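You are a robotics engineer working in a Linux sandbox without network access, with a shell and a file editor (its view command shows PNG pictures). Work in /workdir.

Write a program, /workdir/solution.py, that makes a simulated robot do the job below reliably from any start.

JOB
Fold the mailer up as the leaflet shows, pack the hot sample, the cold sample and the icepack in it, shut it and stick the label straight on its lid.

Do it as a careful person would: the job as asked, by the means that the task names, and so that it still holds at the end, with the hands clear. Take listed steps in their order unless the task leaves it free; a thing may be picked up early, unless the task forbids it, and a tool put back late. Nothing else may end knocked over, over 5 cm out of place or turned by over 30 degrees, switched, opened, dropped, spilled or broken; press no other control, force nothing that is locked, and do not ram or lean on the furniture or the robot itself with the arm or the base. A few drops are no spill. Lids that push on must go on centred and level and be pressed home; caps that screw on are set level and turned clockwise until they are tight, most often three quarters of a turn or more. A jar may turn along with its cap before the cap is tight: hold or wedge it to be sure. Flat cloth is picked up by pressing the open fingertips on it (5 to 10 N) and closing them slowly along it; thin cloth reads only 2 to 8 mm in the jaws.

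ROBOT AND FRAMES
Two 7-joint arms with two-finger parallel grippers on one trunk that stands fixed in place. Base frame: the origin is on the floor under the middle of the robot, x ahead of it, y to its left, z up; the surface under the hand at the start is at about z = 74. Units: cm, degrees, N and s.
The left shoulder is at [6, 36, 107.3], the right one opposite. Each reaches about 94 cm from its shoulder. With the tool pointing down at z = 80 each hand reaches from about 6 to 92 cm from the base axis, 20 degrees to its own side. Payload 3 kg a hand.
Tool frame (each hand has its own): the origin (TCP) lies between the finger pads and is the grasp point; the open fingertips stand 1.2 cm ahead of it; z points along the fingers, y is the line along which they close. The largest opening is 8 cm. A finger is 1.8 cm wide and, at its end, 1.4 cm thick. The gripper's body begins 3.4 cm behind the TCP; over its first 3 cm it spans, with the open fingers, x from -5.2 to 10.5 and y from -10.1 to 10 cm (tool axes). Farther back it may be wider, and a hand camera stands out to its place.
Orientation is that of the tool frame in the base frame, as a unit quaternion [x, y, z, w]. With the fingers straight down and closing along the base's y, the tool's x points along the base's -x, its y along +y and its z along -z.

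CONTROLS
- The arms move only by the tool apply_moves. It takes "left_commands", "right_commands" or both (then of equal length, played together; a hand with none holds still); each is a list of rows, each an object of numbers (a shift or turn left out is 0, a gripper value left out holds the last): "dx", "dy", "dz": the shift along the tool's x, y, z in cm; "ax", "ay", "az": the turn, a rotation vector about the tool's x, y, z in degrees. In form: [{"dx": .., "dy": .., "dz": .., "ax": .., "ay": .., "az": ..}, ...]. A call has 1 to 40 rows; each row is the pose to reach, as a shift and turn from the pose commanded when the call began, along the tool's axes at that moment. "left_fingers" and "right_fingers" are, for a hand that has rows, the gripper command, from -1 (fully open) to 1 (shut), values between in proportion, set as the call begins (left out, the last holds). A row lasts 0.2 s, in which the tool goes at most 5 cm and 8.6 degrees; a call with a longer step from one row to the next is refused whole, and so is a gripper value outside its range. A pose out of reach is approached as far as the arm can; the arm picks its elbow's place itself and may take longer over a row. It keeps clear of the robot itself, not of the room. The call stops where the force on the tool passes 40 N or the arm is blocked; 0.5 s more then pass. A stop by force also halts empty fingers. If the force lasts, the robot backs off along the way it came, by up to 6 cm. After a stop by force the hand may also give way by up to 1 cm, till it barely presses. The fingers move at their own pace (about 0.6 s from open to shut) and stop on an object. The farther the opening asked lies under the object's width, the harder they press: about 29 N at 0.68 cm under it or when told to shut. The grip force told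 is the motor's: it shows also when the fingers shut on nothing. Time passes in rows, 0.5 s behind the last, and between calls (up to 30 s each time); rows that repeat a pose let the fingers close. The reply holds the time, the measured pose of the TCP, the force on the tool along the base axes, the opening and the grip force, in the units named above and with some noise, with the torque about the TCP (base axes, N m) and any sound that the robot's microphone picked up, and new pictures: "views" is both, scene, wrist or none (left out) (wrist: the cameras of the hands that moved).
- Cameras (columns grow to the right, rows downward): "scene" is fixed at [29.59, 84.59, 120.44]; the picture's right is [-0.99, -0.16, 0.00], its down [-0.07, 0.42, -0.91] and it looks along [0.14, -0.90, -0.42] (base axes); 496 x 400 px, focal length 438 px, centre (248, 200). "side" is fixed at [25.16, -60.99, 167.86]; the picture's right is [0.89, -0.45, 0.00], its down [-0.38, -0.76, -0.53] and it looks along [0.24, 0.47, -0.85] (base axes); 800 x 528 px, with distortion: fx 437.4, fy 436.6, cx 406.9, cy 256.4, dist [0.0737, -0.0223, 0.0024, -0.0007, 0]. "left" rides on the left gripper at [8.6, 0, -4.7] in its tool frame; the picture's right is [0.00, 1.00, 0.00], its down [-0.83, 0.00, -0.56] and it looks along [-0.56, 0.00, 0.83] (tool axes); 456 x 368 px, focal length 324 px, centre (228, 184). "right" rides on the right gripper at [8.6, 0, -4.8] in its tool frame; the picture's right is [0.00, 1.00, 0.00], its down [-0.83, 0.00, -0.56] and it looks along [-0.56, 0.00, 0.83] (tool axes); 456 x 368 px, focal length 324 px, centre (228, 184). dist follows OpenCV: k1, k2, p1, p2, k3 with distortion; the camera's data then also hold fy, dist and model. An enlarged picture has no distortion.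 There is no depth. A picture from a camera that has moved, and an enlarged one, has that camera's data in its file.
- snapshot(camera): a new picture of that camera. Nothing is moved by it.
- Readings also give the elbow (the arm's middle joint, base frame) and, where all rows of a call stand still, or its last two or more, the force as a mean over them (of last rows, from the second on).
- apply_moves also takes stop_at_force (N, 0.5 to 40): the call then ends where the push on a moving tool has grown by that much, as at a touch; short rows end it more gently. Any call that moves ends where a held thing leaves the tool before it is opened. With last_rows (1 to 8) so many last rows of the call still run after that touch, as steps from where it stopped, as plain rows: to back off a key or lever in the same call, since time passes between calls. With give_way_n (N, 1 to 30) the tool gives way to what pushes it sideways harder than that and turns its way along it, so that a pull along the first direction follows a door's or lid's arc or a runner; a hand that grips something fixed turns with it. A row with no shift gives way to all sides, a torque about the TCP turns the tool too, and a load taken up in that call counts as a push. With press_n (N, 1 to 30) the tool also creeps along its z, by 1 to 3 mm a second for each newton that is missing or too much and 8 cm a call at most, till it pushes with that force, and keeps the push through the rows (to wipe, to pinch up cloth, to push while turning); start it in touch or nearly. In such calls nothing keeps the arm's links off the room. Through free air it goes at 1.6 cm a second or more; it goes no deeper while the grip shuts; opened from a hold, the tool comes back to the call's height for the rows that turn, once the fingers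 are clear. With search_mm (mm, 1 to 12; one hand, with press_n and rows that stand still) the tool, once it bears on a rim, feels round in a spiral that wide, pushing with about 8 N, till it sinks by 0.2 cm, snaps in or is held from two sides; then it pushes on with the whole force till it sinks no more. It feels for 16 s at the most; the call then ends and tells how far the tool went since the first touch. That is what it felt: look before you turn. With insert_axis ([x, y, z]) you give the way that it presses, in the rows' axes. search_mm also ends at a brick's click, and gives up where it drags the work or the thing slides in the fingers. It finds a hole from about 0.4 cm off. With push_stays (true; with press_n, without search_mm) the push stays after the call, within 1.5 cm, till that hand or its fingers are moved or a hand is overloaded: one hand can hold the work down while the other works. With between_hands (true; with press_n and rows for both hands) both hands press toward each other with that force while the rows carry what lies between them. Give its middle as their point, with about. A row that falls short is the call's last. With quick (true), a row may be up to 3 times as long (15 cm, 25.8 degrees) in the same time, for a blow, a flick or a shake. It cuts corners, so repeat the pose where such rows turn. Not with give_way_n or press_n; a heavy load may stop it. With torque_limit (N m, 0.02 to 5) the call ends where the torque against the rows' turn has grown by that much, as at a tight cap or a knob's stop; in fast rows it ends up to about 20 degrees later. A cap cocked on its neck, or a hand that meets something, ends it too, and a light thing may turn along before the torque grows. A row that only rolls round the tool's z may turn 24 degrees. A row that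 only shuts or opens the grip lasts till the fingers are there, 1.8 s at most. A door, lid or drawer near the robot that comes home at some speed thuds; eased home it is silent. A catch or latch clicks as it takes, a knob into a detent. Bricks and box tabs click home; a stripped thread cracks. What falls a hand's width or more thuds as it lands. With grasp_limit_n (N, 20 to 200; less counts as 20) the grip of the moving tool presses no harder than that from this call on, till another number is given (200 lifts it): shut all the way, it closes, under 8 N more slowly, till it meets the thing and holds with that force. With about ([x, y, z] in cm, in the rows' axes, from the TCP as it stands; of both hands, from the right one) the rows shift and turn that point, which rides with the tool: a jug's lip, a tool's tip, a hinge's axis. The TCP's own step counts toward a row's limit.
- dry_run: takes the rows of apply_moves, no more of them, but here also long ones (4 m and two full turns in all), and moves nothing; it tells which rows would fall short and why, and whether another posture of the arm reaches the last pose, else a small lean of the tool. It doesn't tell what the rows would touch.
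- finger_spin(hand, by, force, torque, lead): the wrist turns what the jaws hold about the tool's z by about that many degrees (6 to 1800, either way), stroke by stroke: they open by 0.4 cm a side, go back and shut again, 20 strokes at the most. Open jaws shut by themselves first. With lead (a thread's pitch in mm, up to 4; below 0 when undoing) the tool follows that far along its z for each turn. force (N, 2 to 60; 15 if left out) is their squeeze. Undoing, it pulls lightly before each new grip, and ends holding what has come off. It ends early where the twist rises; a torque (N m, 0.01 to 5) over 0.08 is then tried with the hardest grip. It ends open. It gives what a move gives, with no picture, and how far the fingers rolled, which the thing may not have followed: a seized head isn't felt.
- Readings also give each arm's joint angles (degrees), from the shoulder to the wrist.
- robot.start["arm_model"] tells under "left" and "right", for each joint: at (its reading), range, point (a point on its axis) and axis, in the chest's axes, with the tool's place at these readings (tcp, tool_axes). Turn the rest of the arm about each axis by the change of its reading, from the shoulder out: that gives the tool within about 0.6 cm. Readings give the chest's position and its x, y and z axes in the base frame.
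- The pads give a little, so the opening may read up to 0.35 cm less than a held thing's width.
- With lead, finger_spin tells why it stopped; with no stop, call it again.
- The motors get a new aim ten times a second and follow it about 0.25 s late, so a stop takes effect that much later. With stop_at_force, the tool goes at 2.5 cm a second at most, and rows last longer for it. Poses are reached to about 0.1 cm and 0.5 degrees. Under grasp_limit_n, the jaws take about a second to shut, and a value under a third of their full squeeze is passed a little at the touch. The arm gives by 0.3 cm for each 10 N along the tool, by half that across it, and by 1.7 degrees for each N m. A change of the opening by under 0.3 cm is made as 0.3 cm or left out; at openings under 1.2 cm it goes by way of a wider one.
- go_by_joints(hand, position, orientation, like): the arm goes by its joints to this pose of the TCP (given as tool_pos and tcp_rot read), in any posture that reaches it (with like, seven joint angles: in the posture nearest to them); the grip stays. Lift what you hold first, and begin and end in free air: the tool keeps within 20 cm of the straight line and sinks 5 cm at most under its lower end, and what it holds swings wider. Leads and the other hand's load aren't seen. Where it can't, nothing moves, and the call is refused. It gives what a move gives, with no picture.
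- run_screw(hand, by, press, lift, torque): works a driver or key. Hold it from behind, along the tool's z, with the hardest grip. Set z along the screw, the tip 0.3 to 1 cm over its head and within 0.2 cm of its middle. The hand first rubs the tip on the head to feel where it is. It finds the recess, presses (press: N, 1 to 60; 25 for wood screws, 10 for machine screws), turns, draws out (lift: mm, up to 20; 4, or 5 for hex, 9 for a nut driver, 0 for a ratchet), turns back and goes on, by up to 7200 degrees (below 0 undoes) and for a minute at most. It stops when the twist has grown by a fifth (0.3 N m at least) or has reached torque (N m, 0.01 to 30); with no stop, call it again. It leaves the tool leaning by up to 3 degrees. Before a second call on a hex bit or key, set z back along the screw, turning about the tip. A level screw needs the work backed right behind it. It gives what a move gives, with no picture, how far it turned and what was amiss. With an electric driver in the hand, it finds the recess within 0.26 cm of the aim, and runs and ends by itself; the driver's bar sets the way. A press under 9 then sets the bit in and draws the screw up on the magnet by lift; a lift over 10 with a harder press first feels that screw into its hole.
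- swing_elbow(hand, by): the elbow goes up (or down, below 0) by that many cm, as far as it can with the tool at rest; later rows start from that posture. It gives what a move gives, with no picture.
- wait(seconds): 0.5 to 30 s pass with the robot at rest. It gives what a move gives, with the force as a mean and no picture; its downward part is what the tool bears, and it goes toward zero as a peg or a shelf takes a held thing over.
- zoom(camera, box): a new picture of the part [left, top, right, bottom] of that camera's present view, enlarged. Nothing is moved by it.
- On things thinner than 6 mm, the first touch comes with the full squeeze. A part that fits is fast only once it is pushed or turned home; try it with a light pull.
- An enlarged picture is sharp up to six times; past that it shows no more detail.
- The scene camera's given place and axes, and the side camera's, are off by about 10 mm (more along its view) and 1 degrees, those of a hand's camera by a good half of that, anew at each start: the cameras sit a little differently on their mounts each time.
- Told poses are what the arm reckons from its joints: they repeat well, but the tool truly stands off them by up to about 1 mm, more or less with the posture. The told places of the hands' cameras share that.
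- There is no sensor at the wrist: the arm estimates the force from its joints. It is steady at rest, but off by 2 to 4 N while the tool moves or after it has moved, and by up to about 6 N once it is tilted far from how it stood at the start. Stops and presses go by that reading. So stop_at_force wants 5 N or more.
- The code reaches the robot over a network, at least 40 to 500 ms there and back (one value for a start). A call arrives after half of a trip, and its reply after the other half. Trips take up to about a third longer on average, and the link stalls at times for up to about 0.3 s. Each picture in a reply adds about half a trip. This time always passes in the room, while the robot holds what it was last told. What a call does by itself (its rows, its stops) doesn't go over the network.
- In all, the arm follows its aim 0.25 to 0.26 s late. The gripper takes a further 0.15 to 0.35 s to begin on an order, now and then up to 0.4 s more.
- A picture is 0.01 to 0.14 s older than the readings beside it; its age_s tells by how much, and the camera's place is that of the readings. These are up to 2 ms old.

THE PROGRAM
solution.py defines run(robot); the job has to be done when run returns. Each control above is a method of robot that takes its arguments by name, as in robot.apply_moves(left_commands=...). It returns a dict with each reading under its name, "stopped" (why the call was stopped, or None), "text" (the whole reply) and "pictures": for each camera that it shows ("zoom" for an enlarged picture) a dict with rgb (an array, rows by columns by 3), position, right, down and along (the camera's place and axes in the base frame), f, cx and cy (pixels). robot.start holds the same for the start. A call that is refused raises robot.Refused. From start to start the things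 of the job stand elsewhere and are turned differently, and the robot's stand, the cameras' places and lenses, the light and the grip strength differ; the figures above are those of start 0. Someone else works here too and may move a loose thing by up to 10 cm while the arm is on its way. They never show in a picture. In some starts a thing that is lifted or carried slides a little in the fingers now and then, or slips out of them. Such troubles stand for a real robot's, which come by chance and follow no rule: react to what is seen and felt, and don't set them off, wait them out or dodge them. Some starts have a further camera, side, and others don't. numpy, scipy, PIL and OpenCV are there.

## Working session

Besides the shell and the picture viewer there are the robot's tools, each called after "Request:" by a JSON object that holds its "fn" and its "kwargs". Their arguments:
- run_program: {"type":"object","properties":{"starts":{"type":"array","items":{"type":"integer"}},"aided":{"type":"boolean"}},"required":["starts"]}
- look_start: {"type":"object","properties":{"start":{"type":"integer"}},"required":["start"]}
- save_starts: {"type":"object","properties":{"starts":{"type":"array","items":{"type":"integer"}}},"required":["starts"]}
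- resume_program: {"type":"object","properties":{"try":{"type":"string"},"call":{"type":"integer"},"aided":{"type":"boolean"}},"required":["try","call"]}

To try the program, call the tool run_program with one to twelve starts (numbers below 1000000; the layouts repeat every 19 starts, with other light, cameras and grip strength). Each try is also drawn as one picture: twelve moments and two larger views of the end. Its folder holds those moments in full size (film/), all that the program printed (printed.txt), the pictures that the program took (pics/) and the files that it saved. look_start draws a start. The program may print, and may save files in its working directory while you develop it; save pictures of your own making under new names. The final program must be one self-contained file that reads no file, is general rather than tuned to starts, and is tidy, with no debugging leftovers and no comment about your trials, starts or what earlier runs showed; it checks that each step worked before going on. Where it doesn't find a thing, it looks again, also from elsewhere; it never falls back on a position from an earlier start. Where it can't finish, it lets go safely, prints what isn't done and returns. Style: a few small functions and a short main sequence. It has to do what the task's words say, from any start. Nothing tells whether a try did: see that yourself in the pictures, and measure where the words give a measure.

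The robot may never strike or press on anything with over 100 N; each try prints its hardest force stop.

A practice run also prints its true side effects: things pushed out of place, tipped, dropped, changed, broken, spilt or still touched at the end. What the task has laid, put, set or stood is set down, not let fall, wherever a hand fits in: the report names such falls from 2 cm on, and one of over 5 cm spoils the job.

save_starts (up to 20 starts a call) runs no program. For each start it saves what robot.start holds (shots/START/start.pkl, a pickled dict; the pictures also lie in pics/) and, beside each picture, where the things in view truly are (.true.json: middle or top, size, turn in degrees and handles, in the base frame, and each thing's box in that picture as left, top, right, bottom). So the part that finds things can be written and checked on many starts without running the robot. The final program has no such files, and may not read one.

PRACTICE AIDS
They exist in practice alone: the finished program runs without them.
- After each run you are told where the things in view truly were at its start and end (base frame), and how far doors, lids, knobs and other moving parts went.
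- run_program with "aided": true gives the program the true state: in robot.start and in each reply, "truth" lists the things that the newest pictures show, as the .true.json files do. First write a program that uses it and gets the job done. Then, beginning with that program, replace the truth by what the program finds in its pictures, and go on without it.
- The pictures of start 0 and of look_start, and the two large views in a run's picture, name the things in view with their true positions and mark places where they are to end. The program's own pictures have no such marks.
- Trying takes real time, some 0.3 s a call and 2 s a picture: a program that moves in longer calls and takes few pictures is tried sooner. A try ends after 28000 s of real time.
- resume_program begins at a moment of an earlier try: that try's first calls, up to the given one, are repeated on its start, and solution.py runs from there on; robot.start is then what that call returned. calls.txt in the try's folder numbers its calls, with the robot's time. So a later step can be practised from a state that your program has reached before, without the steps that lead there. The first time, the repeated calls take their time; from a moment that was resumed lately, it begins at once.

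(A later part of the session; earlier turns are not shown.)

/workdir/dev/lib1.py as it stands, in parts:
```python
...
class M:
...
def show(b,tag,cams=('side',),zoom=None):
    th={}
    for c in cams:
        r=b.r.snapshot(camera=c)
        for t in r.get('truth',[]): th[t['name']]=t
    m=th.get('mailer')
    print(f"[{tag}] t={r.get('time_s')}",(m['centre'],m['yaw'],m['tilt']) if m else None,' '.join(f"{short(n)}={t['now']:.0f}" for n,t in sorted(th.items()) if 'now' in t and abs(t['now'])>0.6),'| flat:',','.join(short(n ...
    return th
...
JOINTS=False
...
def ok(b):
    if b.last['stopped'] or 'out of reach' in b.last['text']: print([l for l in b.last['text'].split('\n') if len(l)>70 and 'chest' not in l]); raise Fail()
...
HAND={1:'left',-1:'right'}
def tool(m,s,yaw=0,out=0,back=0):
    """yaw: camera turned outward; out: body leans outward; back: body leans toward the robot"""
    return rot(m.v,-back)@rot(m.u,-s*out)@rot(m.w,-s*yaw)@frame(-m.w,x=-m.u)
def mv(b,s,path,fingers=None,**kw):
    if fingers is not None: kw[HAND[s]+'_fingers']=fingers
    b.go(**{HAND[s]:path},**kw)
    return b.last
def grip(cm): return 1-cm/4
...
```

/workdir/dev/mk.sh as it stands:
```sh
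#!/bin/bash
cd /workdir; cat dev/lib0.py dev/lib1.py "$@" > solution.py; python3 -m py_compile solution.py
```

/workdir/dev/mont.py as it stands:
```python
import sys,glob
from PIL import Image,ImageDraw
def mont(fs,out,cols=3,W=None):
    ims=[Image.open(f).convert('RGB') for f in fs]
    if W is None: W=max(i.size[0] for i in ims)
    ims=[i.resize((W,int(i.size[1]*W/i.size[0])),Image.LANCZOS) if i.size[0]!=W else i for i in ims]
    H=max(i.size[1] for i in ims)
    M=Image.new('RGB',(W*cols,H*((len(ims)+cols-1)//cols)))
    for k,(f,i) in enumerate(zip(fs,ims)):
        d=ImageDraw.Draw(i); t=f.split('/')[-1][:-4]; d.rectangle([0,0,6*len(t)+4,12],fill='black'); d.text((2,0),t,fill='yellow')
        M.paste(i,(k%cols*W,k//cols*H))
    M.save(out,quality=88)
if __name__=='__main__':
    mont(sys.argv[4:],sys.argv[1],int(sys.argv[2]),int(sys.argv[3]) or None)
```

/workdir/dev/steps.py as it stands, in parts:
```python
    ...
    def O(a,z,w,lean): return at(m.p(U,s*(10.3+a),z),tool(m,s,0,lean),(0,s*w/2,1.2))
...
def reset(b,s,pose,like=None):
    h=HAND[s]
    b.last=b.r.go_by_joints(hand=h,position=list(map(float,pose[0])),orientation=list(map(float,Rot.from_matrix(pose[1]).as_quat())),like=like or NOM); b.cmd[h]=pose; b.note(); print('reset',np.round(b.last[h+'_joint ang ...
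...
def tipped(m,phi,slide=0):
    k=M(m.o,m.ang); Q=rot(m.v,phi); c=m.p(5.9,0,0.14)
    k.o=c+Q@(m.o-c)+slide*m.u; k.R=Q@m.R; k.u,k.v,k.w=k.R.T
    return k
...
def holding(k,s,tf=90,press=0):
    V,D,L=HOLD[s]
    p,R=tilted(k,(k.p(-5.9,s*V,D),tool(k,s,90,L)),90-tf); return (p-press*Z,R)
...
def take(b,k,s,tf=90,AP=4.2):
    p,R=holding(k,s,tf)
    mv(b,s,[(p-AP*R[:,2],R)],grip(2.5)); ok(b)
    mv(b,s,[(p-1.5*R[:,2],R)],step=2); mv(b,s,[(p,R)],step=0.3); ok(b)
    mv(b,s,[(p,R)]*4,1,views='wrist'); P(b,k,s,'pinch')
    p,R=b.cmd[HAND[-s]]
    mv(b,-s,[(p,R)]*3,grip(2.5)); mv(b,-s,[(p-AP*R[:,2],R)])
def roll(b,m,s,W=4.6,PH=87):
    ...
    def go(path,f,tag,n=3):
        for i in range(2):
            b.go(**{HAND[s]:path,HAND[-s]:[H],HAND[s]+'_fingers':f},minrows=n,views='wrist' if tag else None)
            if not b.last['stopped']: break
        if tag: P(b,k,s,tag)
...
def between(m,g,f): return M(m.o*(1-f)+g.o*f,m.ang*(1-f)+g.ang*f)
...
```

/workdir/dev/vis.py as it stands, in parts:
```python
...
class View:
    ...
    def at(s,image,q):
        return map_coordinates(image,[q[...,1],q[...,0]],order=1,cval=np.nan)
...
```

```bash
cd /workdir; cat dev/steps.py; cat dev/e58.py dev/e60.py dev/e62.py
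```

```text
def P(b,m,s,t,off=(0,0,1.2)): rep(b,m,HAND[s],off,t); ok(b)
def back_ear(b,m,s,B=64):
    sb,cb=sc(B)
    def pose(th,r=4.1,gap=0.0,up=0):
        sn,cs=sc(th); fw=np.array([-sb,0,cb]); ax=np.array([cb,0,sb]); f=np.interp(th,[25,80],[1,0])
        q=np.array([5.9,s*9.98,0.14])+r*(sn*fw+cs*np.array([0,s,0]))+2.8*ax
        R=rot(m.v,15*f)@tool(m,s,max(90-th,0))@rot([0,1,0],-27*f)
        return at(m.p(q[0]+gap,q[1],2.6+0.5*f+up),R,(0,1.4*s,1.2))
    p,R=pose(0,gap=1.3); away=-R[:,2]
    reset(b,s,(m.p(7,s*24,18),tool(m,s,90)),[24,-4,-8,149,0,35,-73])
    mv(b,s,[(p+away*5+m.v*s*3+3*Z,R),(p+away*4,R)],grip(3)); ok(b)
    mv(b,s,[(p,R)]+[pose(t) for t in np.arange(7.5,136,7.5)],step=1.5,views='wrist'); P(b,m,s,'back ear')
    mv(b,s,[pose(t) for t in (120,105,90,80)]+[pose(80,up=6)]); ok(b)
def front_ear(b,m,s):
    R=tool(m,s)
    def pose(th,gap=0,up=0):
        sn,cs=sc(th); rho=0.875*abs(cs)+1.7*abs(sn)+0.14+gap
        return at(m.p(-5.9+3.7*sn-rho*cs,s*(9.98+3.7*cs+rho*sn),2.6+up),R)
    mv(b,s,[pose(0,1.2,6),pose(0,1.2)]+[pose(t) for t in np.arange(10,151,10)],1,views='wrist'); P(b,m,s,'front ear')
    mv(b,s,[pose(t) for t in (120,100,80,60)]+[pose(60,up=7)],views='wrist'); P(b,m,s,'off')
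PIV=10.3
def e2(a): a=np.radians(a); return np.array([np.cos(a),np.sin(a)])
def rolled(m,s,pose,deg):
    """pose carried along when the box is tipped by deg about its far bottom edge"""
    Q=rot(m.u,s*deg); c=m.p(0,-s*PIV,0)
    return (c+Q@(pose[0]-c),Q@pose[1])
def raise_side(b,m,s,U=0.0,RO=12):
    hp,hR=b.cmd[HAND[-s]]; free=(b.meas(HAND[-s])[0]+0.15*Z,hR)
    def tilted(pose,deg):
        Q=rot(m.v,-deg); c=m.p(-5.9,0,0.14); return (c+Q@(pose[0]-c),Q@pose[1])
    def C(a,z,ro=0,lean=40):
        return rolled(m,s,at(m.p(U,s*(10.3+a),z),tool(m,s,0,lean+ro),(0,-1.4*s,1.2)),ro)
    def under(t,ro,gap=0):
        g=np.interp(t,[0,12,40,90],[0,12,22,30])
        T=6.32*e2(t)+7.0*e2(t+g)+[0,0.14]
        q=T-np.interp(t,[25,60],[2.0,2.7])*e2(max(68-ro,t+g))+[0.14+gap,0]
        return C(*q,ro)
    both=lambda A,H,**k:b.go(**{HAND[s]:A,HAND[-s]:H},**k)
    p,R=under(0,RO,2.5)
    mv(b,s,[(p+10*Z,R)],1); ok(b)
    out=tilted(free,10)
    mv(b,-s,[free,rolled(m,s,out,RO)],turn=4); ok(b)
    mv(b,s,[(p,R)],views='wrist'); P(b,m,s,'beside')
    mv(b,s,[under(0,RO,0.6)]+[under(t,RO) for t in (0,3,6,9,12,16,20,25)],step=0.7,views='wrist'); P(b,m,s,'25')
    ts=np.linspace(25,50,6)[1:]; ros=np.linspace(RO,0,6)[1:]
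    both([under(t,r) for t,r in zip(ts,ros)]+[under(50,0)]*2,[rolled(m,s,out,r) for r in ros]+[(out[0]-0.2*Z,out[1]),(out[0]-0.35*Z,out[1])],views='wrist'); P(b,m,s,'50')
    both([under(t,0) for t in (55,60,65,70)],[(q-0.35*Z,Q) for q,Q in (tilted(free,d) for d in (8,5,2,0))],views='wrist'); P(b,m,s,'70')
    mv(b,s,[under(t,0) for t in (75,80,85,90)],views='wrist'); P(b,m,s,'90')
    mv(b,s,[C(-3.0,9.7)],step=0.5,views='wrist'); P(b,m,s,'over')
    show(b,'up',('side','scene'))
def roll_in(b,m,s,U=0.0):
    def O(a,z,w,lean): return at(m.p(U,s*(10.3+a),z),tool(m,s,0,lean),(0,s*w/2,1.2))
    w=4.6
    mv(b,s,[b.cmd[HAND[s]]]*3,grip(w),views='wrist'); P(b,m,s,'opened')
    for a,z,l in ((1.3,6.3,40),(1.3,5.2,40),(0.2,4.5,40),(0.2,5.0,20),(0.2,4.8,0),(0.2,3.8,0),(0.2,2.8,0)):
        mv(b,s,[O(a,z,w,l)],step=0.4,turn=4,views='wrist'); P(b,m,s,f'O {a} {z} {l}')
    show(b,'down',('side','scene'))
    for w in (3.7,2.9,2.1,1.3):
        mv(b,s,[O(0.2,2.6,w,0)]*3,grip(w),views='wrist'); P(b,m,s,f'w {w}')
    mv(b,s,[O(0.14,2.6,0.97,0)]*5,1,views='wrist'); P(b,m,s,'shut')
    mv(b,s,[O(0.14,2.6,0.97,0)]*4,grip(4),views='wrist'); P(b,m,s,'open')
    mv(b,s,[O(0.14,12,0.97,0)],views='wrist'); show(b,'rolled',('side','scene',HAND[s]))
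NOM=[25,-15,0,150,0,40,25]
OUT=[94,-46,-75,152,-54,58,63]
def mirror(q): return [-q[0],q[1],-q[2],q[3],-q[4],q[5],-q[6]]
def reset(b,s,pose,like=None):
    h=HAND[s]
    b.last=b.r.go_by_joints(hand=h,position=list(map(float,pose[0])),orientation=list(map(float,Rot.from_matrix(pose[1]).as_quat())),like=like or NOM); b.cmd[h]=pose; b.note(); print('reset',np.round(b.last[h+'_joint angles']).astype(int).tolist(),b.last[h+'_elbow']); ok(b)
def park(b,m,s):
    p,R=b.cmd[HAND[s]]; q=m.loc(p)
    mv(b,s,[(m.p(q[0],q[1],max(q[2],11)),R),(m.p(3,s*25,18),R)]); ok(b)
def take_over(b,m,s,V=8.6,z=3.35):
    R=tool(m,s,90,0); p=m.p(-5.9,s*V,z)
    mv(b,s,[(p-8*R[:,2],R)],grip(2.5)); ok(b)
    mv(b,s,[(p+1.5*Z,R)],step=2); mv(b,s,[(p,R)],step=0.3); ok(b)
    mv(b,s,[(p,R)]*4,1,views='wrist'); P(b,m,s,'pinch')
    p,R=b.cmd[HAND[-s]]
    mv(b,-s,[(p,R)]*3,grip(2.5)); mv(b,-s,[(p-6*R[:,2],R)]); park(b,m,-s)
def carry(b,m,s,xy):
    p,R=b.cmd[HAND[s]]; p=b.meas(HAND[s])[0]; d=np.array([xy[0]-m.o[0],xy[1]-m.o[1],0])
    mv(b,s,[(p+0.6*Z,R),(p+d+0.6*Z,R),(p+d,R)],step=1.5); mv(b,s,[(p+d-0.35*Z,R)],step=0.2); ok(b)
    return now(b)
def tilted(m,pose,deg):
    Q=rot(m.v,-deg); c=m.p(-5.9,0,0.14); return (c+Q@(pose[0]-c),Q@pose[1])
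def tipped(m,phi,slide=0):
    k=M(m.o,m.ang); Q=rot(m.v,phi); c=m.p(5.9,0,0.14)
    k.o=c+Q@(m.o-c)+slide*m.u; k.R=Q@m.R; k.u,k.v,k.w=k.R.T
    return k
HOLD={1:(6.6,5.0,30),-1:(6.6,5.0,30)}
def holding(k,s,tf=90,press=0):
    V,D,L=HOLD[s]
    p,R=tilted(k,(k.p(-5.9,s*V,D),tool(k,s,90,L)),90-tf); return (p-press*Z,R)
def post(k,s,to,tw,ti,r,U,back,w,gap=0):
    """inner finger against the outside of the inner wall, r from its hinge"""
    t=to+tw+ti; n=e2(t-90)
    q=np.array([0,0.14])+6.32*e2(to)+0.69*e2(to+tw)+r*e2(t)+(0.14+gap)*n
    q=q+[0.7*np.sign(n[0])*min(1,abs(n[0])*4),0.875*sc(back)[0]*np.sign(n[1])*min(1,abs(n[1])*4)]
    return at(k.p(U,s*(10.3+q[0]),q[1]),tool(k,s,0,0,back),(0,-s*(w/2+0.7),1.2))

def take(b,k,s,tf=90,AP=4.2):
    p,R=holding(k,s,tf)
    mv(b,s,[(p-AP*R[:,2],R)],grip(2.5)); ok(b)
    mv(b,s,[(p-1.5*R[:,2],R)],step=2); mv(b,s,[(p,R)],step=0.3); ok(b)
    mv(b,s,[(p,R)]*4,1,views='wrist'); P(b,k,s,'pinch')
    p,R=b.cmd[HAND[-s]]
    mv(b,-s,[(p,R)]*3,grip(2.5)); mv(b,-s,[(p-AP*R[:,2],R)])
def roll(b,m,s,W=4.6,PH=87):
    k=tipped(m,PH); H0=holding(k,-s,84,0.25); H=holding(k,-s,85,0.45); k.o=k.o+0.15*k.w
    mv(b,-s,[H0],step=0.15,turn=2); ok(b)
    p,R=post(k,s,0,0,0,3,-3.8,92,W,2.0)
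    mv(b,s,[(p+12*Z+3*m.v*s,R),(p+8*Z,R),(p,R)],grip(W)); ok(b)
    mv(b,s,[post(k,s,t,min(t,8),min(t,8),3,-3.8,92,W) for t in np.arange(0,56,5)],step=1,views='wrist'); P(b,k,s,f'o 55')
    mv(b,-s,[H],turn=2); ok(b)
    mv(b,s,[post(k,s,t,8,8,3,-3.8,np.interp(t,[55,90],[92,70]),W) for t in np.arange(60,91,5)],step=1,views='wrist'); P(b,k,s,'o 90')
    mv(b,s,[post(k,s,90,8+70*f,8+4*f,3+1.4*f,-3.8+3.3*f,70-50*f,W) for f in np.linspace(0,1,8)[1:]],step=0.7,turn=4,views='wrist'); P(b,k,s,'flat')
    O=lambda a,z,w,back=0:at(k.p(-0.5,s*(10.3+a),z),tool(k,s,0,0,back),(0,s*w/2,1.2))
    def go(path,f,tag,n=3):
        for i in range(2):
            b.go(**{HAND[s]:path,HAND[-s]:[H],HAND[s]+'_fingers':f},minrows=n,views='wrist' if tag else None)
            if not b.last['stopped']: break
        if tag: P(b,k,s,tag)
    for w,z,bk in ((6.1,7.1,20),(6.1,6.2,17),(5.8,5.05,12),(5.3,4.0,7),(4.6,3.05,3),(3.7,2.4,0),(2.8,2.3,0),(2.0,2.3,0)):
        go([O(0.25,z,w,bk)],grip(w),f'w {w}' if w in(5.3,2.0) else '')
    go([O(0.14,2.4,1.3)],1,'shut',5)
    for i in range(3):
        go([O(0.14,2.5,1.0,8),O(0.14,2.5,1.0,-3),O(0.14,2.5,1.0,0)],1,'twist')
        if b.last[HAND[s]+'_opening']<0.96: break
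    go([O(0.14,2.5,0.97)],grip(1.0),'light',5)
    for z in (2.15,1.9,1.65):
        go([O(0.14,z,0.97)],grip(1.0),f'palm {z}',2)
    go([O(0.14,2.5,0.97)],grip(3),'')
    go([O(0.14,8.2,0.97,22)],grip(3),'out')
def between(m,g,f): return M(m.o*(1-f)+g.o*f,m.ang*(1-f)+g.ang*f)
def tip(b,m,s,g,PH=87):
    g2=M(g.p(2,0,0),g.ang)
    mv(b,s,[holding(tipped(between(m,g2,np.interp(ph,[10,70],[0,1])),ph),s,91,0.12) for ph in np.linspace(5,PH,17)],step=2,views='wrist'); P(b,tipped(g2,PH),s,'tipped')
    mv(b,s,[holding(tipped(g2,PH),s,92,0.2),holding(tipped(g,PH),s,92,0.2)],step=0.5,views='wrist'); P(b,tipped(g,PH),s,'dragged')

def shove(b,m,g):
    peg=lambda k,s,z:at(k.p(13.1,s*14.0,z),tool(k,s))
    both=lambda ks,z,**kw:(b.go(left=[peg(k,1,z) for k in ks],right=[peg(k,-1,z) for k in ks],**kw),ok(b))
    both([m],12,left_fingers=1,right_fingers=1); both([m],0.8); both([m],0.1,step=0.2)
    g0=M(g.p(-0.43,0,0),g.ang); g1=M(g.p(2,0,0),g.ang)
    both([between(m,g1,f) for f in np.linspace(0,1,9)[1:]]+[g0],0.1,step=1,turn=3,views='wrist'); P(b,g,1,'shoved')
    both([g],0.1); both([g],12)
def crease_back(b,m,V=7,D=3.65):
    T=lambda l:tool(m,1,90,0,l); sy=np.sign(T(0)[:,1]@-m.u)
    pad=lambda u,z,l:at(m.p(u,V,z),T(l),(0,4*sy,-0.4))
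    RH=tool(m,-1,90,23); hold=lambda z:at(m.p(26.5,-7,z),RH,(0.875,0,1.2))
    b.go(right=[hold(5),hold(0.9)],left=[(m.p(-8,V,12),T(0)),pad(-13.3,3,17)],right_fingers=1,left_fingers=-1); ok(b)
    mv(b,-1,[hold(-0.2)]*2,step=0.2); ok(b)
    mv(b,1,[pad(-12.7,0,17)],step=1); ok(b)
    mv(b,1,[pad(-12.1,0,17),pad(-11.9,0.6,22),pad(-11.7,1.6,31),pad(-11.4,3.4,44)],step=0.3,turn=3); ok(b)
    mv(b,1,[b.cmd['left']]*5,1,views='wrist'); P(b,m,1,'closed',(0,0,0))
    def sw(be):
        tf=np.interp(be,[0,30,60,100,140],[36,30,20,8,0]); tilt=np.interp(be,[0,15,100,130],[0,3,3,0]); du=np.interp(be,[120,150],[0,-2.5])
        s0,c0=sc(tilt); s1,c1=sc(be+tilt); s2,c2=sc(be+tilt+tf)
        return (m.p(12.2-6.3*c0-11.8*c1-D*c2+du,V,0.14+6.3*s0+11.8*s1+D*s2),T(90-be-tilt-tf))
    mv(b,1,[sw(t) for t in np.arange(15,111,5)]); ok(b)
    mv(b,-1,[hold(2),at(m.p(26.5,-27,12),RH)]); ok(b)
    mv(b,1,[sw(t) for t in (115,120,125,128,131,134,136,138,140,141,142,143,144,144)],views='wrist'); P(b,m,1,'swung',(0,0,0))
    def down(a):
        s1,c1=sc(a); tf=np.interp(a,[0,30,80],[90,50,14]); s2,c2=sc(a+tf)
        return (m.p(5.9-11.8*c1-D*c2,V,0.24+11.8*s1+D*s2),T(90-a-tf))
    mv(b,1,[sw(t) for t in np.arange(139,79,-5)]+[down(t) for t in np.arange(80,-1,-5)],views='wrist'); P(b,m,1,'down',(0,0,0))
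HIDE=set(); JOINTS=True
def main(b):
    m,V=survey(b); g=M((23+9.2,-2),0)
    shove(b,m,g)
    b.go(left=[eye(1,g.p(0,4,0),30,70,25)],views='wrist'); x=fit_flat([view(b,1)],[*g.o[:2],0])[0]; m=M(x[:2],x[2]); print(x)
    crease_back(b,m)
    park(b,m,-1); m=carry(b,m,1,(38,0)); print(m.o,m.ang)
    reset(b,-1,(m.p(0,-27,20),tool(m,-1)),OUT)
    back_ear(b,m,-1,B=65); front_ear(b,m,-1); park(b,m,-1)
    m=carry(b,m,1,(42,0)); print(m.o,m.ang); take(b,m,-1); park(b,m,1)
    mv(b,-1,[holding(m,-1,90,0.35)],step=0.2); m=now(b); print(m.o,m.ang)
    reset(b,1,(m.p(0,27,20),tool(m,1)),OUT)
    back_ear(b,m,1,B=65); front_ear(b,m,1); park(b,m,1)
    b.S['m']=(m.o[:2],m.ang); b.note(); show(b,'ears',('side','scene'))
HIDE=set(); JOINTS=True
def main(b):
    m=now(b)
    b.last=b.r.swing_elbow(hand='right',by=15); print(b.last['text'])
    back_ear(b,m,-1); front_ear(b,m,-1); park(b,m,-1)
    m=carry(b,m,1,(42,0)); print(m.o,m.ang)
    reset(b,-1,(m.p(-2,-20,18),tool(m,-1,90)),[24,-4,-8,149,0,35,-73])
    take(b,m,-1); park(b,m,1)
    mv(b,-1,[holding(m,-1,90,0.35)],step=0.2); m=now(b); print(m.o,m.ang)
    back_ear(b,m,1); front_ear(b,m,1); park(b,m,1)
    b.S['m']=(m.o[:2],m.ang); b.note(); show(b,'ears',('side','scene'))
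HIDE={'Rfe','Rbe','Lfe','Lbe'}; JOINTS=False
def main(b):
    m=M(*b.S['g']); s=1; k=tipped(m,87); H=holding(k,-s,86,0.6); k.o=k.o+0.0*k.w
    O=lambda a,z,w,back=0,out=0:at(k.p(-0.5,s*(10.3+a),z),tool(k,s,0,out,back),(0,s*w/2,1.2))
    def go(pose,f,tag,n=3):
        b.go(left=pose if isinstance(pose,list) else [pose],right=[H],left_fingers=f,minrows=n,views='wrist'); rep(b,k,'left',(0,0,1.2),tag); print(b.last['left_gripper_force'])
    go(O(0.14,2.5,1.3,0,4),1,'shut',5)
    for i in range(3):
        go([O(0.14,2.6,1.0,6,4),O(0.14,2.6,1.0,-2,4),O(0.14,2.6,1.0,0,4)],1,'twist',2)
        if b.last['left_opening']<1.0: break
    for out in (0,-5,-10,-14):
        go([O(0.14+0.012*out,2.6,1.0,0,out)],1,f'lean {out}',3)
    go(O(0.14,2.5,0.97,0,-8),grip(3),'open',3)
    go(O(0.14,8.2,0.97,22),grip(3),'out',5)
    show(b,'rolled',('side','scene'))
```

```bash
cd /workdir; cat dev/vis.py; ls runs | tail -12
```

```text
import cv2
from scipy.optimize import least_squares
from scipy.ndimage import map_coordinates, gaussian_filter
TABLE=74.0
CARD=0.28
class View:
    """A hand camera's picture, with the correction of that camera's mount."""
    def __init__(s,picture,mount):
        s.pic=picture; s.mount=mount; s.rgb=np.asarray(picture['rgb'])
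        soft=gaussian_filter(s.rgb.astype(np.float32),(0.7,0.7,0))
        s.tint=soft[...,2]-soft[...,0]
        s.hue=s.tint/(soft.sum(2)+30)
    def pose(s):
        axes=np.column_stack([s.pic[k] for k in('right','down','along')])
        return np.asarray(s.pic['position'])+axes@s.mount[:3],axes@Rot.from_rotvec(np.radians(s.mount[3:])).as_matrix()
    def project(s,P):
        eye,axes=s.pose(); d=(np.asarray(P)-eye)@axes
        return s.pic['f']*d[...,:2]/np.maximum(d[...,2:],0.5)+[s.pic['cx']-0.5,s.pic['cy']-0.5]
    def at(s,image,q):
        return map_coordinates(image,[q[...,1],q[...,0]],order=1,cval=np.nan)
    def plan(s,image,xs,ys,z):
        X,Y=np.meshgrid(xs,ys,indexing='ij')
        return s.at(image,s.project(np.stack([X,Y,np.full(X.shape,z)],-1)))
HALF=[(-12.2,1.05),(-12.2,9.98),(-12,9.98),(-11.8,13),(-10.38,15.5),(-6.03,15.42),(-6.03,16.62),(-5.65,16.62),(-5.33,23.48),(5.33,23.48),(5.65,16.62),(6.03,16.62),(6.03,15.42),(10.38,15.5),(11.8,13),(12,9.98),(12.35,9.2),(12.97,10.98),(14.12,12.36),(15.58,13.54),(17.3,14.6),(21.12,14.6),(23.02,9.2),(23.75,9.2),(23.75,8.75),(27.63,8.75),(28.76,8.1),(29.35,6.96)]
OUTLINE=np.array(HALF+[(u,-v) for u,v in HALF[::-1]])
def samples(poly,gap=0.6,closed=True):
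    P,N=[],[]
    for a,b in zip(poly,np.roll(poly,-1,0) if closed else poly[1:]):
        L=np.linalg.norm(b-a)
        if L<1.2: continue
        for t in np.linspace(0.4/L,1-0.4/L,int(L/gap)): P.append(a+t*(b-a)); N.append([-(b-a)[1]/L,(b-a)[0]/L])
    return np.array(P),np.array(N)
def find_flat(views):
    xs,ys=np.arange(5,100,0.5),np.arange(-55,55,0.5)
    hue=np.array([v.plan(v.hue,xs,ys,TABLE) for v in views])
    score=np.clip((hue>0.15).sum(0)-(hue<-0.08).sum(0),-1,1).astype(np.float32)
    score=np.pad(score,62); best=(-1e9,)
    for ang in range(-180,180,3):
        t=np.zeros((125,125),np.float32)
        cv2.fillPoly(t,[np.round(62+2*(OUTLINE@rot(Z,ang)[:2,:2].T)[:,::-1]).astype(np.int32)],1)
        c=cv2.matchTemplate(score,t,cv2.TM_CCORR); i,j=np.unravel_index(c.argmax(),c.shape)
        best=max(best,(c[i,j]/t.sum(),xs[i],ys[j],ang))
    return best
def edges(view,P,N,reach):
    """Where the card's blue ends near the points P, along their outward normals N."""
    q=view.project(P); n=view.project(P+0.1*N)-q
    t=view.project(P+0.1*np.cross(N,Z))-q; t/=np.linalg.norm(t,axis=1)[:,None]
    n-=t*(n*t).sum(1)[:,None]; n/=np.linalg.norm(n,axis=1)[:,None]
    steps=np.arange(-reach-3,reach+3.01,0.5); line=q[:,None]+steps[None,:,None]*n[:,None]
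    tint,hue=view.at(view.tint,line),view.at(view.hue,line)
    drop=np.nan_to_num(tint[:,4:-8]-tint[:,8:-4])*(hue[:,:-12]>0.12)*(hue[:,12:]<-0.05)
    i=drop.argmax(1); k=np.arange(len(i)); good=(drop[k,i]>20)&(i>0)&(i<drop.shape[1]-1)
    i=np.clip(i,1,drop.shape[1]-2); a,b,c=drop[k,i-1],drop[k,i],drop[k,i+1]
    shift=steps[i+6]+0.25*(a-c)/np.minimum(a-2*b+c,-1e-6)
    return good,q+shift[:,None]*n,n
def fit_flat(views,x,mounts=()):
    uv,nuv=samples(OUTLINE); x=np.concatenate([x,*mounts])
    def place(x):
        for i,mt in enumerate(mounts): mt[:]=x[3+6*i:9+6*i]
        m=M(x[:2],x[2]); return m.o+np.c_[uv,np.full(len(uv),CARD)]@m.R.T,nuv@m.R[:,:2].T
    for reach in (20,10,4,3):
        P,N=place(x); seen=[edges(v,P,N,reach) for v in views]
        def misfit(x):
            P=place(x)[0]
            return np.concatenate([((v.project(P[g])-q[g])*n[g]).sum(1) for v,(g,q,n) in zip(views,seen)]+[x[3:]/0.6*0.7])
        r=least_squares(misfit,x,loss='soft_l1',f_scale=0.1*reach); x=r.x
    P,N=place(x)
    return x,r.fun,seen,P

CAM=np.array([8.6,0,-4.7])
def eye(s,target,dist,yaw,tilt):
    R=rot(Z,-s*yaw)@rot([0,1,0],34-tilt)@frame(-Z,x=[-1,0,0])
    along=R@unit([-0.56,0,0.83])
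    return (np.asarray(target)-dist*along-R@CAM,R)
def view(b,s): return View(b.last['pictures'][HAND[s]],b.S['mount'][s])
def survey(b):
    b.S['mount']={1:np.zeros(6),-1:np.zeros(6)}
    b.go(left=[eye(1,(50,19,74),53,0,12)],right=[eye(-1,(50,-19,74),53,0,12)],views='wrist'); ok(b)
    V=[view(b,1),view(b,-1)]; x=find_flat(V)[1:]; c=M(x[:2],x[2]).p(6,0,0)
    b.go(left=[eye(1,c+[0,5,0],44,85,32)],right=[eye(-1,c-[0,5,0],44,85,32)],views='wrist'); ok(b)
    V+=[view(b,1),view(b,-1)]
    x,f,seen,_=fit_flat(V,x,list(b.S['mount'].values()))
    print('survey',x,np.median(abs(f)),len(f))
    return M(x[:2],x[2]),V
071_start16
072_start16
073_start1
073_start14
073_start16
073_start7
074_start16
075_start16
076_start16
077_start16
078_start16
079_start16
```

```bash
cd /workdir; ls runs/079_start16 runs/079_start16/pics | head -60; tail -12 runs/079_start16/calls.txt; cat runs/079_start16/printed.txt | cut -c1-260; cat dev/e61.py
```

```text
runs/079_start16:
calls.txt
film
film.png
pics
printed.txt
solution.py
state.pkl

runs/079_start16/pics:
098_left.json
098_left.png
098_right.json
098_right.png
100_left.json
100_left.png
100_right.json
100_right.png
101_left.json
101_left.png
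101_right.json
101_right.png
102_left.json
102_left.png
102_right.json
102_right.png
103_left.json
103_left.png
103_right.json
103_right.png
104_left.json
104_left.png
104_right.json
104_right.png
106_left.json
106_left.png
106_right.json
106_right.png
107_left.json
107_left.png
107_right.json
107_right.png
108_left.json
108_left.png
108_right.json
108_right.png
109_side.json
109_side.png
110_scene.json
110_scene.png
70 165.1 s apply_moves
71 166.8 s apply_moves
72 169.4 s apply_moves
73 171.4 s apply_moves
74 172.9 s apply_moves
75 174.3 s apply_moves
76 175.8 s apply_moves
77 177.2 s apply_moves
78 178.6 s apply_moves
79 180.5 s apply_moves
80 180.8 s snapshot
81 181.0 s snapshot
resumed /workdir/runs/078_start16/state.pkl
shut tip [-0.52  9.84  2.62] F [1.2 1.4 0.4] Fo [-12.    3.9  -3.4] 1.36 (array([0. , 0.1, 0. ]), -90.0, 87) F=88.3 Liw=98.1 Low=89.3 Lwt=74.1  
24.8
twist tip [-0.55  9.97  2.58] F [-0.2  1.7 -3.6] Fo [-10.2   4.3  -2. ] 0.94 (array([0., 0., 0.]), -90.0, 87) F=88.2 Liw=109.8 Low=89.9 Lwt=70.2  
31.9
lean 0 tip [-0.55 10.    2.63] F [-0.4  2.2  0. ] Fo [-11.    3.5  -2.5] 0.9 (array([0., 0., 0.]), -90.0, 87) F=88.4 Liw=106.2 Low=90.0 Lwt=74.0  
31.2
lean -5 tip [-0.55 10.03  2.75] F [-0.6  4.8  0.9] Fo [-11.3   2.5  -2.6] 0.96 (array([0. , 0. , 0.1]), -90.0, 87) F=88.4 Liw=101.7 Low=90.4 Lwt=78.6  
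31.7
  TEXT 175.8 ['heard: click, click']
lean -10 tip [-0.54 10.04  2.73] F [-0.5  7.2  3.3] Fo [-12.1   0.6  -3.3] 1.08 (array([0., 0., 0.]), -90.0, 87) F=88.4 Liw=99.5 Low=90.4 Lwt=80.9 ['heard: click, click'] 
32.3
lean -14 tip [-0.54 10.04  2.72] F [-0.3 10.1  2.2] Fo [-11.2  -1.1  -3.1] 1.2 (array([ 0. , -0.1,  0. ]), -91.0, 87) F=88.5 Liw=97.8 Low=90.4 Lwt=82.6  
32.1
open tip [-0.49  9.92  2.44] F [-0.4 -1.8  0.9] Fo [-9.8  0.1 -1.7] 3.02 (array([ 0. , -0.1,  0. ]), -90.0, 88) F=88.5 Liw=96.7 Low=89.6 Lwt=82.6  
0.1
out tip [-0.54  9.97  8.21] F [-0.8  0.6 -1.6] Fo [-9.1 -0.4 -1.7] 3.02 (array([ 0. , -0.1,  0. ]), -90.0, 88) F=88.5 Liw=96.7 Low=89.6 Lwt=82.6  
0.1
[rolled] t=None ([37.1, -0.1, 80.0], -90.0, 88) F=88 Lbe=90 Lfe=90 Liw=97 Low=90 Lwt=83 Rbe=76 Rfe=77 Row=1 | flat: Lwing,lid
HIDE={'Rbe','Rfe','Lbe','Lfe'}; JOINTS=False
def main(b):
    m=M((42.1,-0.1),0); g=M((37.5-5.9,0),0); b.S['g']=(g.o[:2],0); k=tipped(g,87)
    reset(b,1,(m.p(-3,25,22),tool(m,1)))
    tip(b,m,-1,g)
    roll(b,g,1)
    show(b,'rolled',('side','scene'))
```

View /workdir/start0/pics/000_side.png

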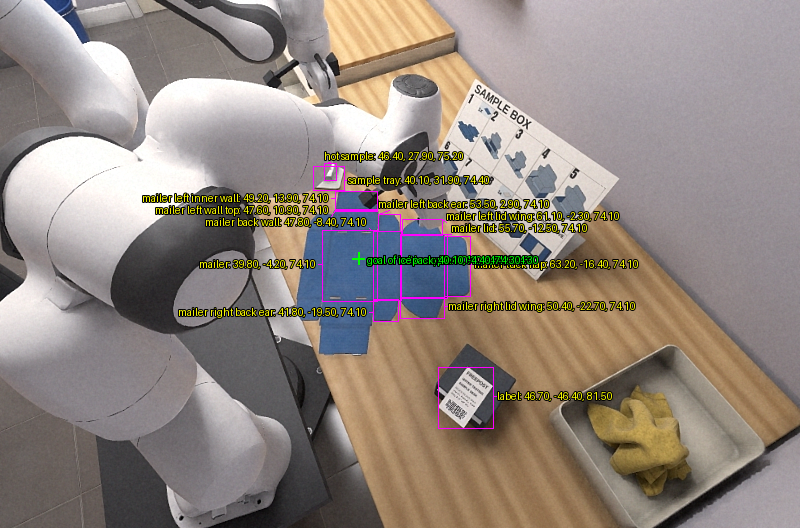

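```bash
cd /workdir; python3 dev/mont.py /tmp/a.jpg 2 700 runs/079_start16/pics/109_side.png runs/079_start16/pics/110_scene.png; cat runs/078_start16/calls.txt | awk '{printf "%s %s %s; ", $1,$2,$4}'; echo; cat runs/078_start16/printed.txt | cut -c1-220
```

```text
1 2.2 apply_moves; 2 5.5 apply_moves; 3 8.8 apply_moves; 4 10.0 apply_moves; 5 11.5 apply_moves; 6 14.4 apply_moves; 7 15.5 apply_moves; 8 16.7 apply_moves; 9 19.2 apply_moves; 10 23.3 apply_moves; 11 25.4 apply_moves; 12 26.8 apply_moves; 13 31.7 apply_moves; 14 34.4 apply_moves; 15 39.1 apply_moves; 16 41.2 apply_moves; 17 44.7 apply_moves; 18 51.2 apply_moves; 19 53.8 apply_moves; 20 57.3 go_by_joints; 21 59.4 apply_moves; 22 60.5 apply_moves; 23 60.6 snapshot; 24 64.9 go_by_joints; 25 67.2 apply_moves; 26 67.3 snapshot; 27 69.1 swing_elbow; 28 72.1 go_by_joints; 29 74.0 apply_moves; 30 81.6 apply_moves; 31 83.8 apply_moves; 32 88.7 apply_moves; 33 91.4 apply_moves; 34 93.2 apply_moves; 35 94.8 apply_moves; 36 95.9 apply_moves; 37 96.0 snapshot; 38 99.9 go_by_joints; 39 101.6 apply_moves; 40 102.7 apply_moves; 41 104.3 apply_moves; 42 106.2 apply_moves; 43 108.2 apply_moves; 44 109.3 apply_moves; 45 111.3 apply_moves; 46 112.4 apply_moves; 47 112.6 snapshot; 48 113.8 go_by_joints; 49 115.6 apply_moves; 50 122.7 apply_moves; 51 124.8 apply_moves; 52 129.7 apply_moves; 53 131.7 apply_moves; 54 133.4 apply_moves; 55 134.9 go_by_joints; 56 139.0 apply_moves; 57 140.7 apply_moves; 58 142.5 apply_moves; 59 144.5 apply_moves; 60 148.4 apply_moves; 61 149.5 apply_moves; 62 152.2 apply_moves; 63 155.8 apply_moves; 64 157.1 apply_moves; 65 158.5 apply_moves; 66 159.8 apply_moves; 67 161.1 apply_moves; 68 162.5 apply_moves; 69 163.8 apply_moves; 70 165.1 apply_moves; 71 166.8 apply_moves; 72 169.1 apply_moves; 73 171.7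 apply_moves; 74 173.6 apply_moves; 75 174.8 apply_moves; 76 176.0 apply_moves; 77 177.3 apply_moves; 78 178.7 apply_moves; 79 180.0 apply_moves; 80 180.3 snapshot; 81 180.6 snapshot; 
resumed /workdir/runs/077_start16/state.pkl
reset [19, -25, 0, 163, 0, 42, 19] [0.31, 38.01, 139.39]
tipped tip [-5.83 -6.1   3.98] F [-1.4  1.1 -1.8] Fo [-0.   1.2 -0.4] 0.28 (array([ 0. , -0.1,  0. ]), -90.0, 88) B=88.3 F=89.9  
dragged tip [-5.74 -6.07  4.07] F [-5.7  3.4  0.9] Fo [ 0.1  1.3 -0.3] 0.28 (array([0. , 0. , 0.2]), -90.0, 87) B=86.7 F=92.4  
o 55 tip [-3.8  19.06  7.81] F [-1.5  2.3  0.4] Fo [-4.2  3.4 -0.8] 4.56 (array([0. , 0.1, 0.2]), -91.0, 86) F=85.2 Liw=5.3 Low=56.0 Lwt=6.4  
o 90 tip [-3.79 13.29 10.87] F [-1.5  3.7 -1.1] Fo [-6.7  3.3 -0.5] 4.54 (array([0. , 0. , 0.2]), -91.0, 87) F=87.1 Liw=5.0 Low=90.4 Lwt=6.6  
flat tip [-0.56  8.28  7.12] F [-1.9  1.7  1.2] Fo [-7.   3.2 -1.8] 4.56 (array([0. , 0. , 0.1]), -91.0, 87) F=87.2 Liw=9.5 Low=90.4 Lwt=79.1  
w 5.3 tip [-0.49  7.87  4.07] F [-0.7 -0.2  1.5] Fo [-6.8  3.2 -2.3] 5.28 (array([ 0.,  0., -0.]), -90.0, 87) B=86.7 F=87.5 Liw=18.8 Low=90.4 Lwt=99.3  
w 2.0 tip [-0.52  9.4   2.32] F [ 1.3 -5.   2.5] Fo [-6.5  4.1 -3.1] 2.26 (array([ 0.,  0., -0.]), -90.0, 87) F=87.3 Liw=63.2 Low=89.1 Lwt=97.9  
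shut tip [-0.5   9.7   2.53] F [ 0.3 -2.8  3.3] Fo [-7.6  4.1 -4.4] 1.6 (array([ 0. ,  0.1, -0.1]), -90.0, 87) F=87.0 Liw=91.2 Low=89.3 Lwt=78.1  
twist tip [-0.49  9.96  2.41] F [ 0.4 -0.8 -2.6] Fo [-9.6  3.  -3.9] 0.9 (array([ 0. ,  0. , -0.3]), -90.0, 90) F=84.5 Liw=109.0 Low=89.9 Lwt=71.1  
light tip [-0.52  9.94  2.52] F [ 1.3  0.6 -0.6] Fo [-7.6  6.1 -2.6] 1.2 (array([ 0. ,  0.1, -0.3]), -90.0, 90) F=84.3 Liw=104.9 Low=89.6 Lwt=70.3  
palm 2.15 tip [-0.54  9.95  2.29] F [1.8 1.  0.7] Fo [-8.2  5.6 -4.3] 1.2 (array([ 0. ,  0.1, -0.4]), -90.0, 90) F=84.3 Liw=105.2 Low=89.7 Lwt=70.1  
palm 1.9 tip [-0.54  9.92  2.08] F [0.5 2.1 2.6] Fo [-8.4  5.2 -5. ] 1.2 (array([-0.1,  0. , -0.5]), -89.0, 90) F=84.4 Liw=105.8 Low=90.0 Lwt=69.6  
palm 1.65 tip [-0.54  9.94  1.82] F [0.9 0.1 2.8] Fo [-7.9  6.2 -5.3] 1.2 (array([-0.1,  0. , -0.7]), -89.0, 90) F=84.3 Liw=106.4 Low=90.0 Lwt=69.4  
out tip [-0.53 10.    8.26] F [ 0.6  1.4 -0.4] Fo [-7.   6.  -1.7] 2.98 (array([-0.1,  0. , -0.4]), -90.0, 90) F=83.8 Liw=58.7 Low=55.4 Lwt=55.4  
[rolled] t=None ([36.8, 0.0, 80.1], -90.0, 90) F=84 Lbe=88 Lfe=83 Liw=59 Low=55 Lwt=55 Rbe=76 Rfe=77 Row=1 | flat: Lwing,lid
```

View /tmp/a.jpg

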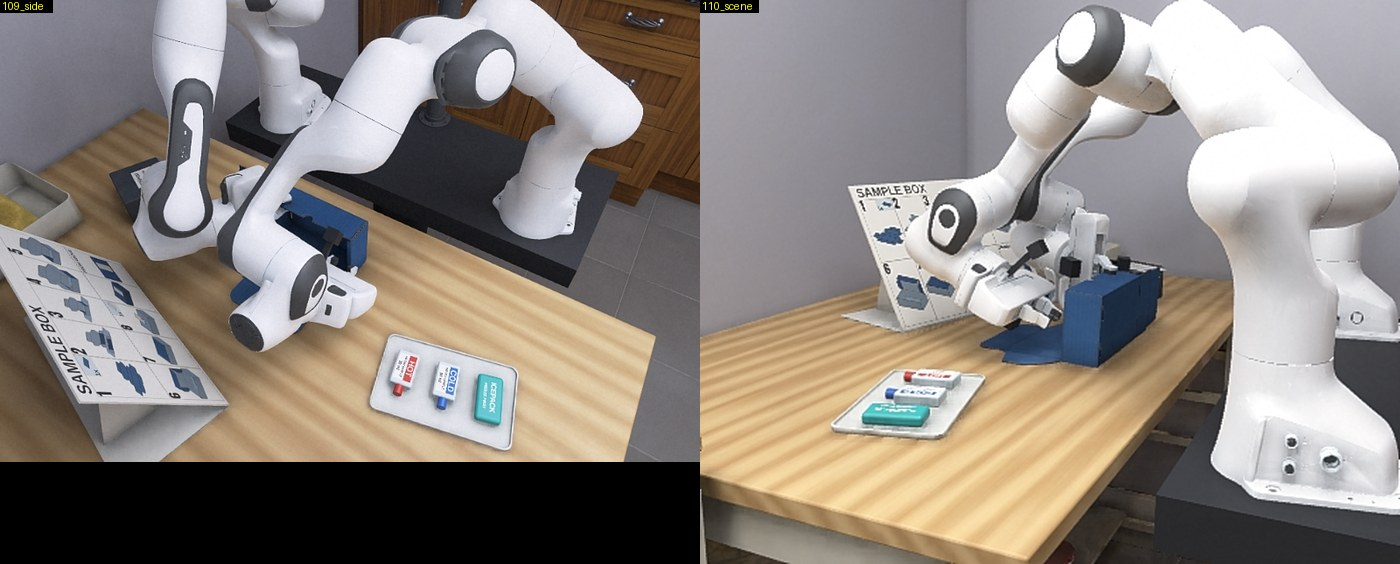

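```bash
cd /workdir; python3 - <<'E'
s=open('dev/steps.py').read()
a=s.index("    go([O(0.14,2.4,1.3)],1,'shut',5)"); b=s.index("def between(")
s=s[:a]+'''    k=tipped(m,PH); H=holding(k,-s,86,0.6)
    go([O(0.14,2.5,1.3,0,4)],1,'shut',5)
    for i in range(3):
        go([O(0.14,2.6,1.0,6,4),O(0.14,2.6,1.0,-2,4),O(0.14,2.6,1.0,0,4)],1,'twist',2)
        if b.last[HAND[s]+'_opening']<1.0: break
    for out in (-5,-10,-14):
        go([O(0.14+0.012*out,2.6,1.0,0,out)],1,f'lean {out}',3)
    go([O(0.14,2.5,0.97,0,-8)],grip(3),'')
    go([O(0.14,8.2,0.97,22)],grip(3),'out')
'''+s[b:]
s=s.replace("O=lambda a,z,w,back=0:at(k.p(-0.5,s*(10.3+a),z),tool(k,s,0,0,back),(0,s*w/2,1.2))","O=lambda a,z,w,back=0,out=0:at(k.p(-0.5,s*(10.3+a),z),tool(k,s,0,out,back),(0,s*w/2,1.2))")
open('dev/steps.py','w').write(s)
E
cat > dev/e63.py <<'E'
HIDE={'Lfe','Lbe'}; JOINTS=True
def main(b):
    g=M(*b.S['g']); k=tipped(g,87)
    p,R=holding(k,1,88); mv(b,1,[(p-6*R[:,2]+3*k.v,R)],grip(2.5)); ok(b)
    mv(b,-1,[holding(k,-1,89,0.25)]); ok(b)
    take(b,k,1,88)
    p,R=b.cmd['right']; mv(b,-1,[(p+8*Z-6*g.v,R)]); ok(b)
    reset(b,-1,(g.p(8,-25,24),tool(g,-1)))
    roll(b,g,-1)
    show(b,'rolled',('side','scene'))
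E
dev/mk.sh dev/vis.py dev/steps.py dev/e63.py
```

```text
(no output)
```

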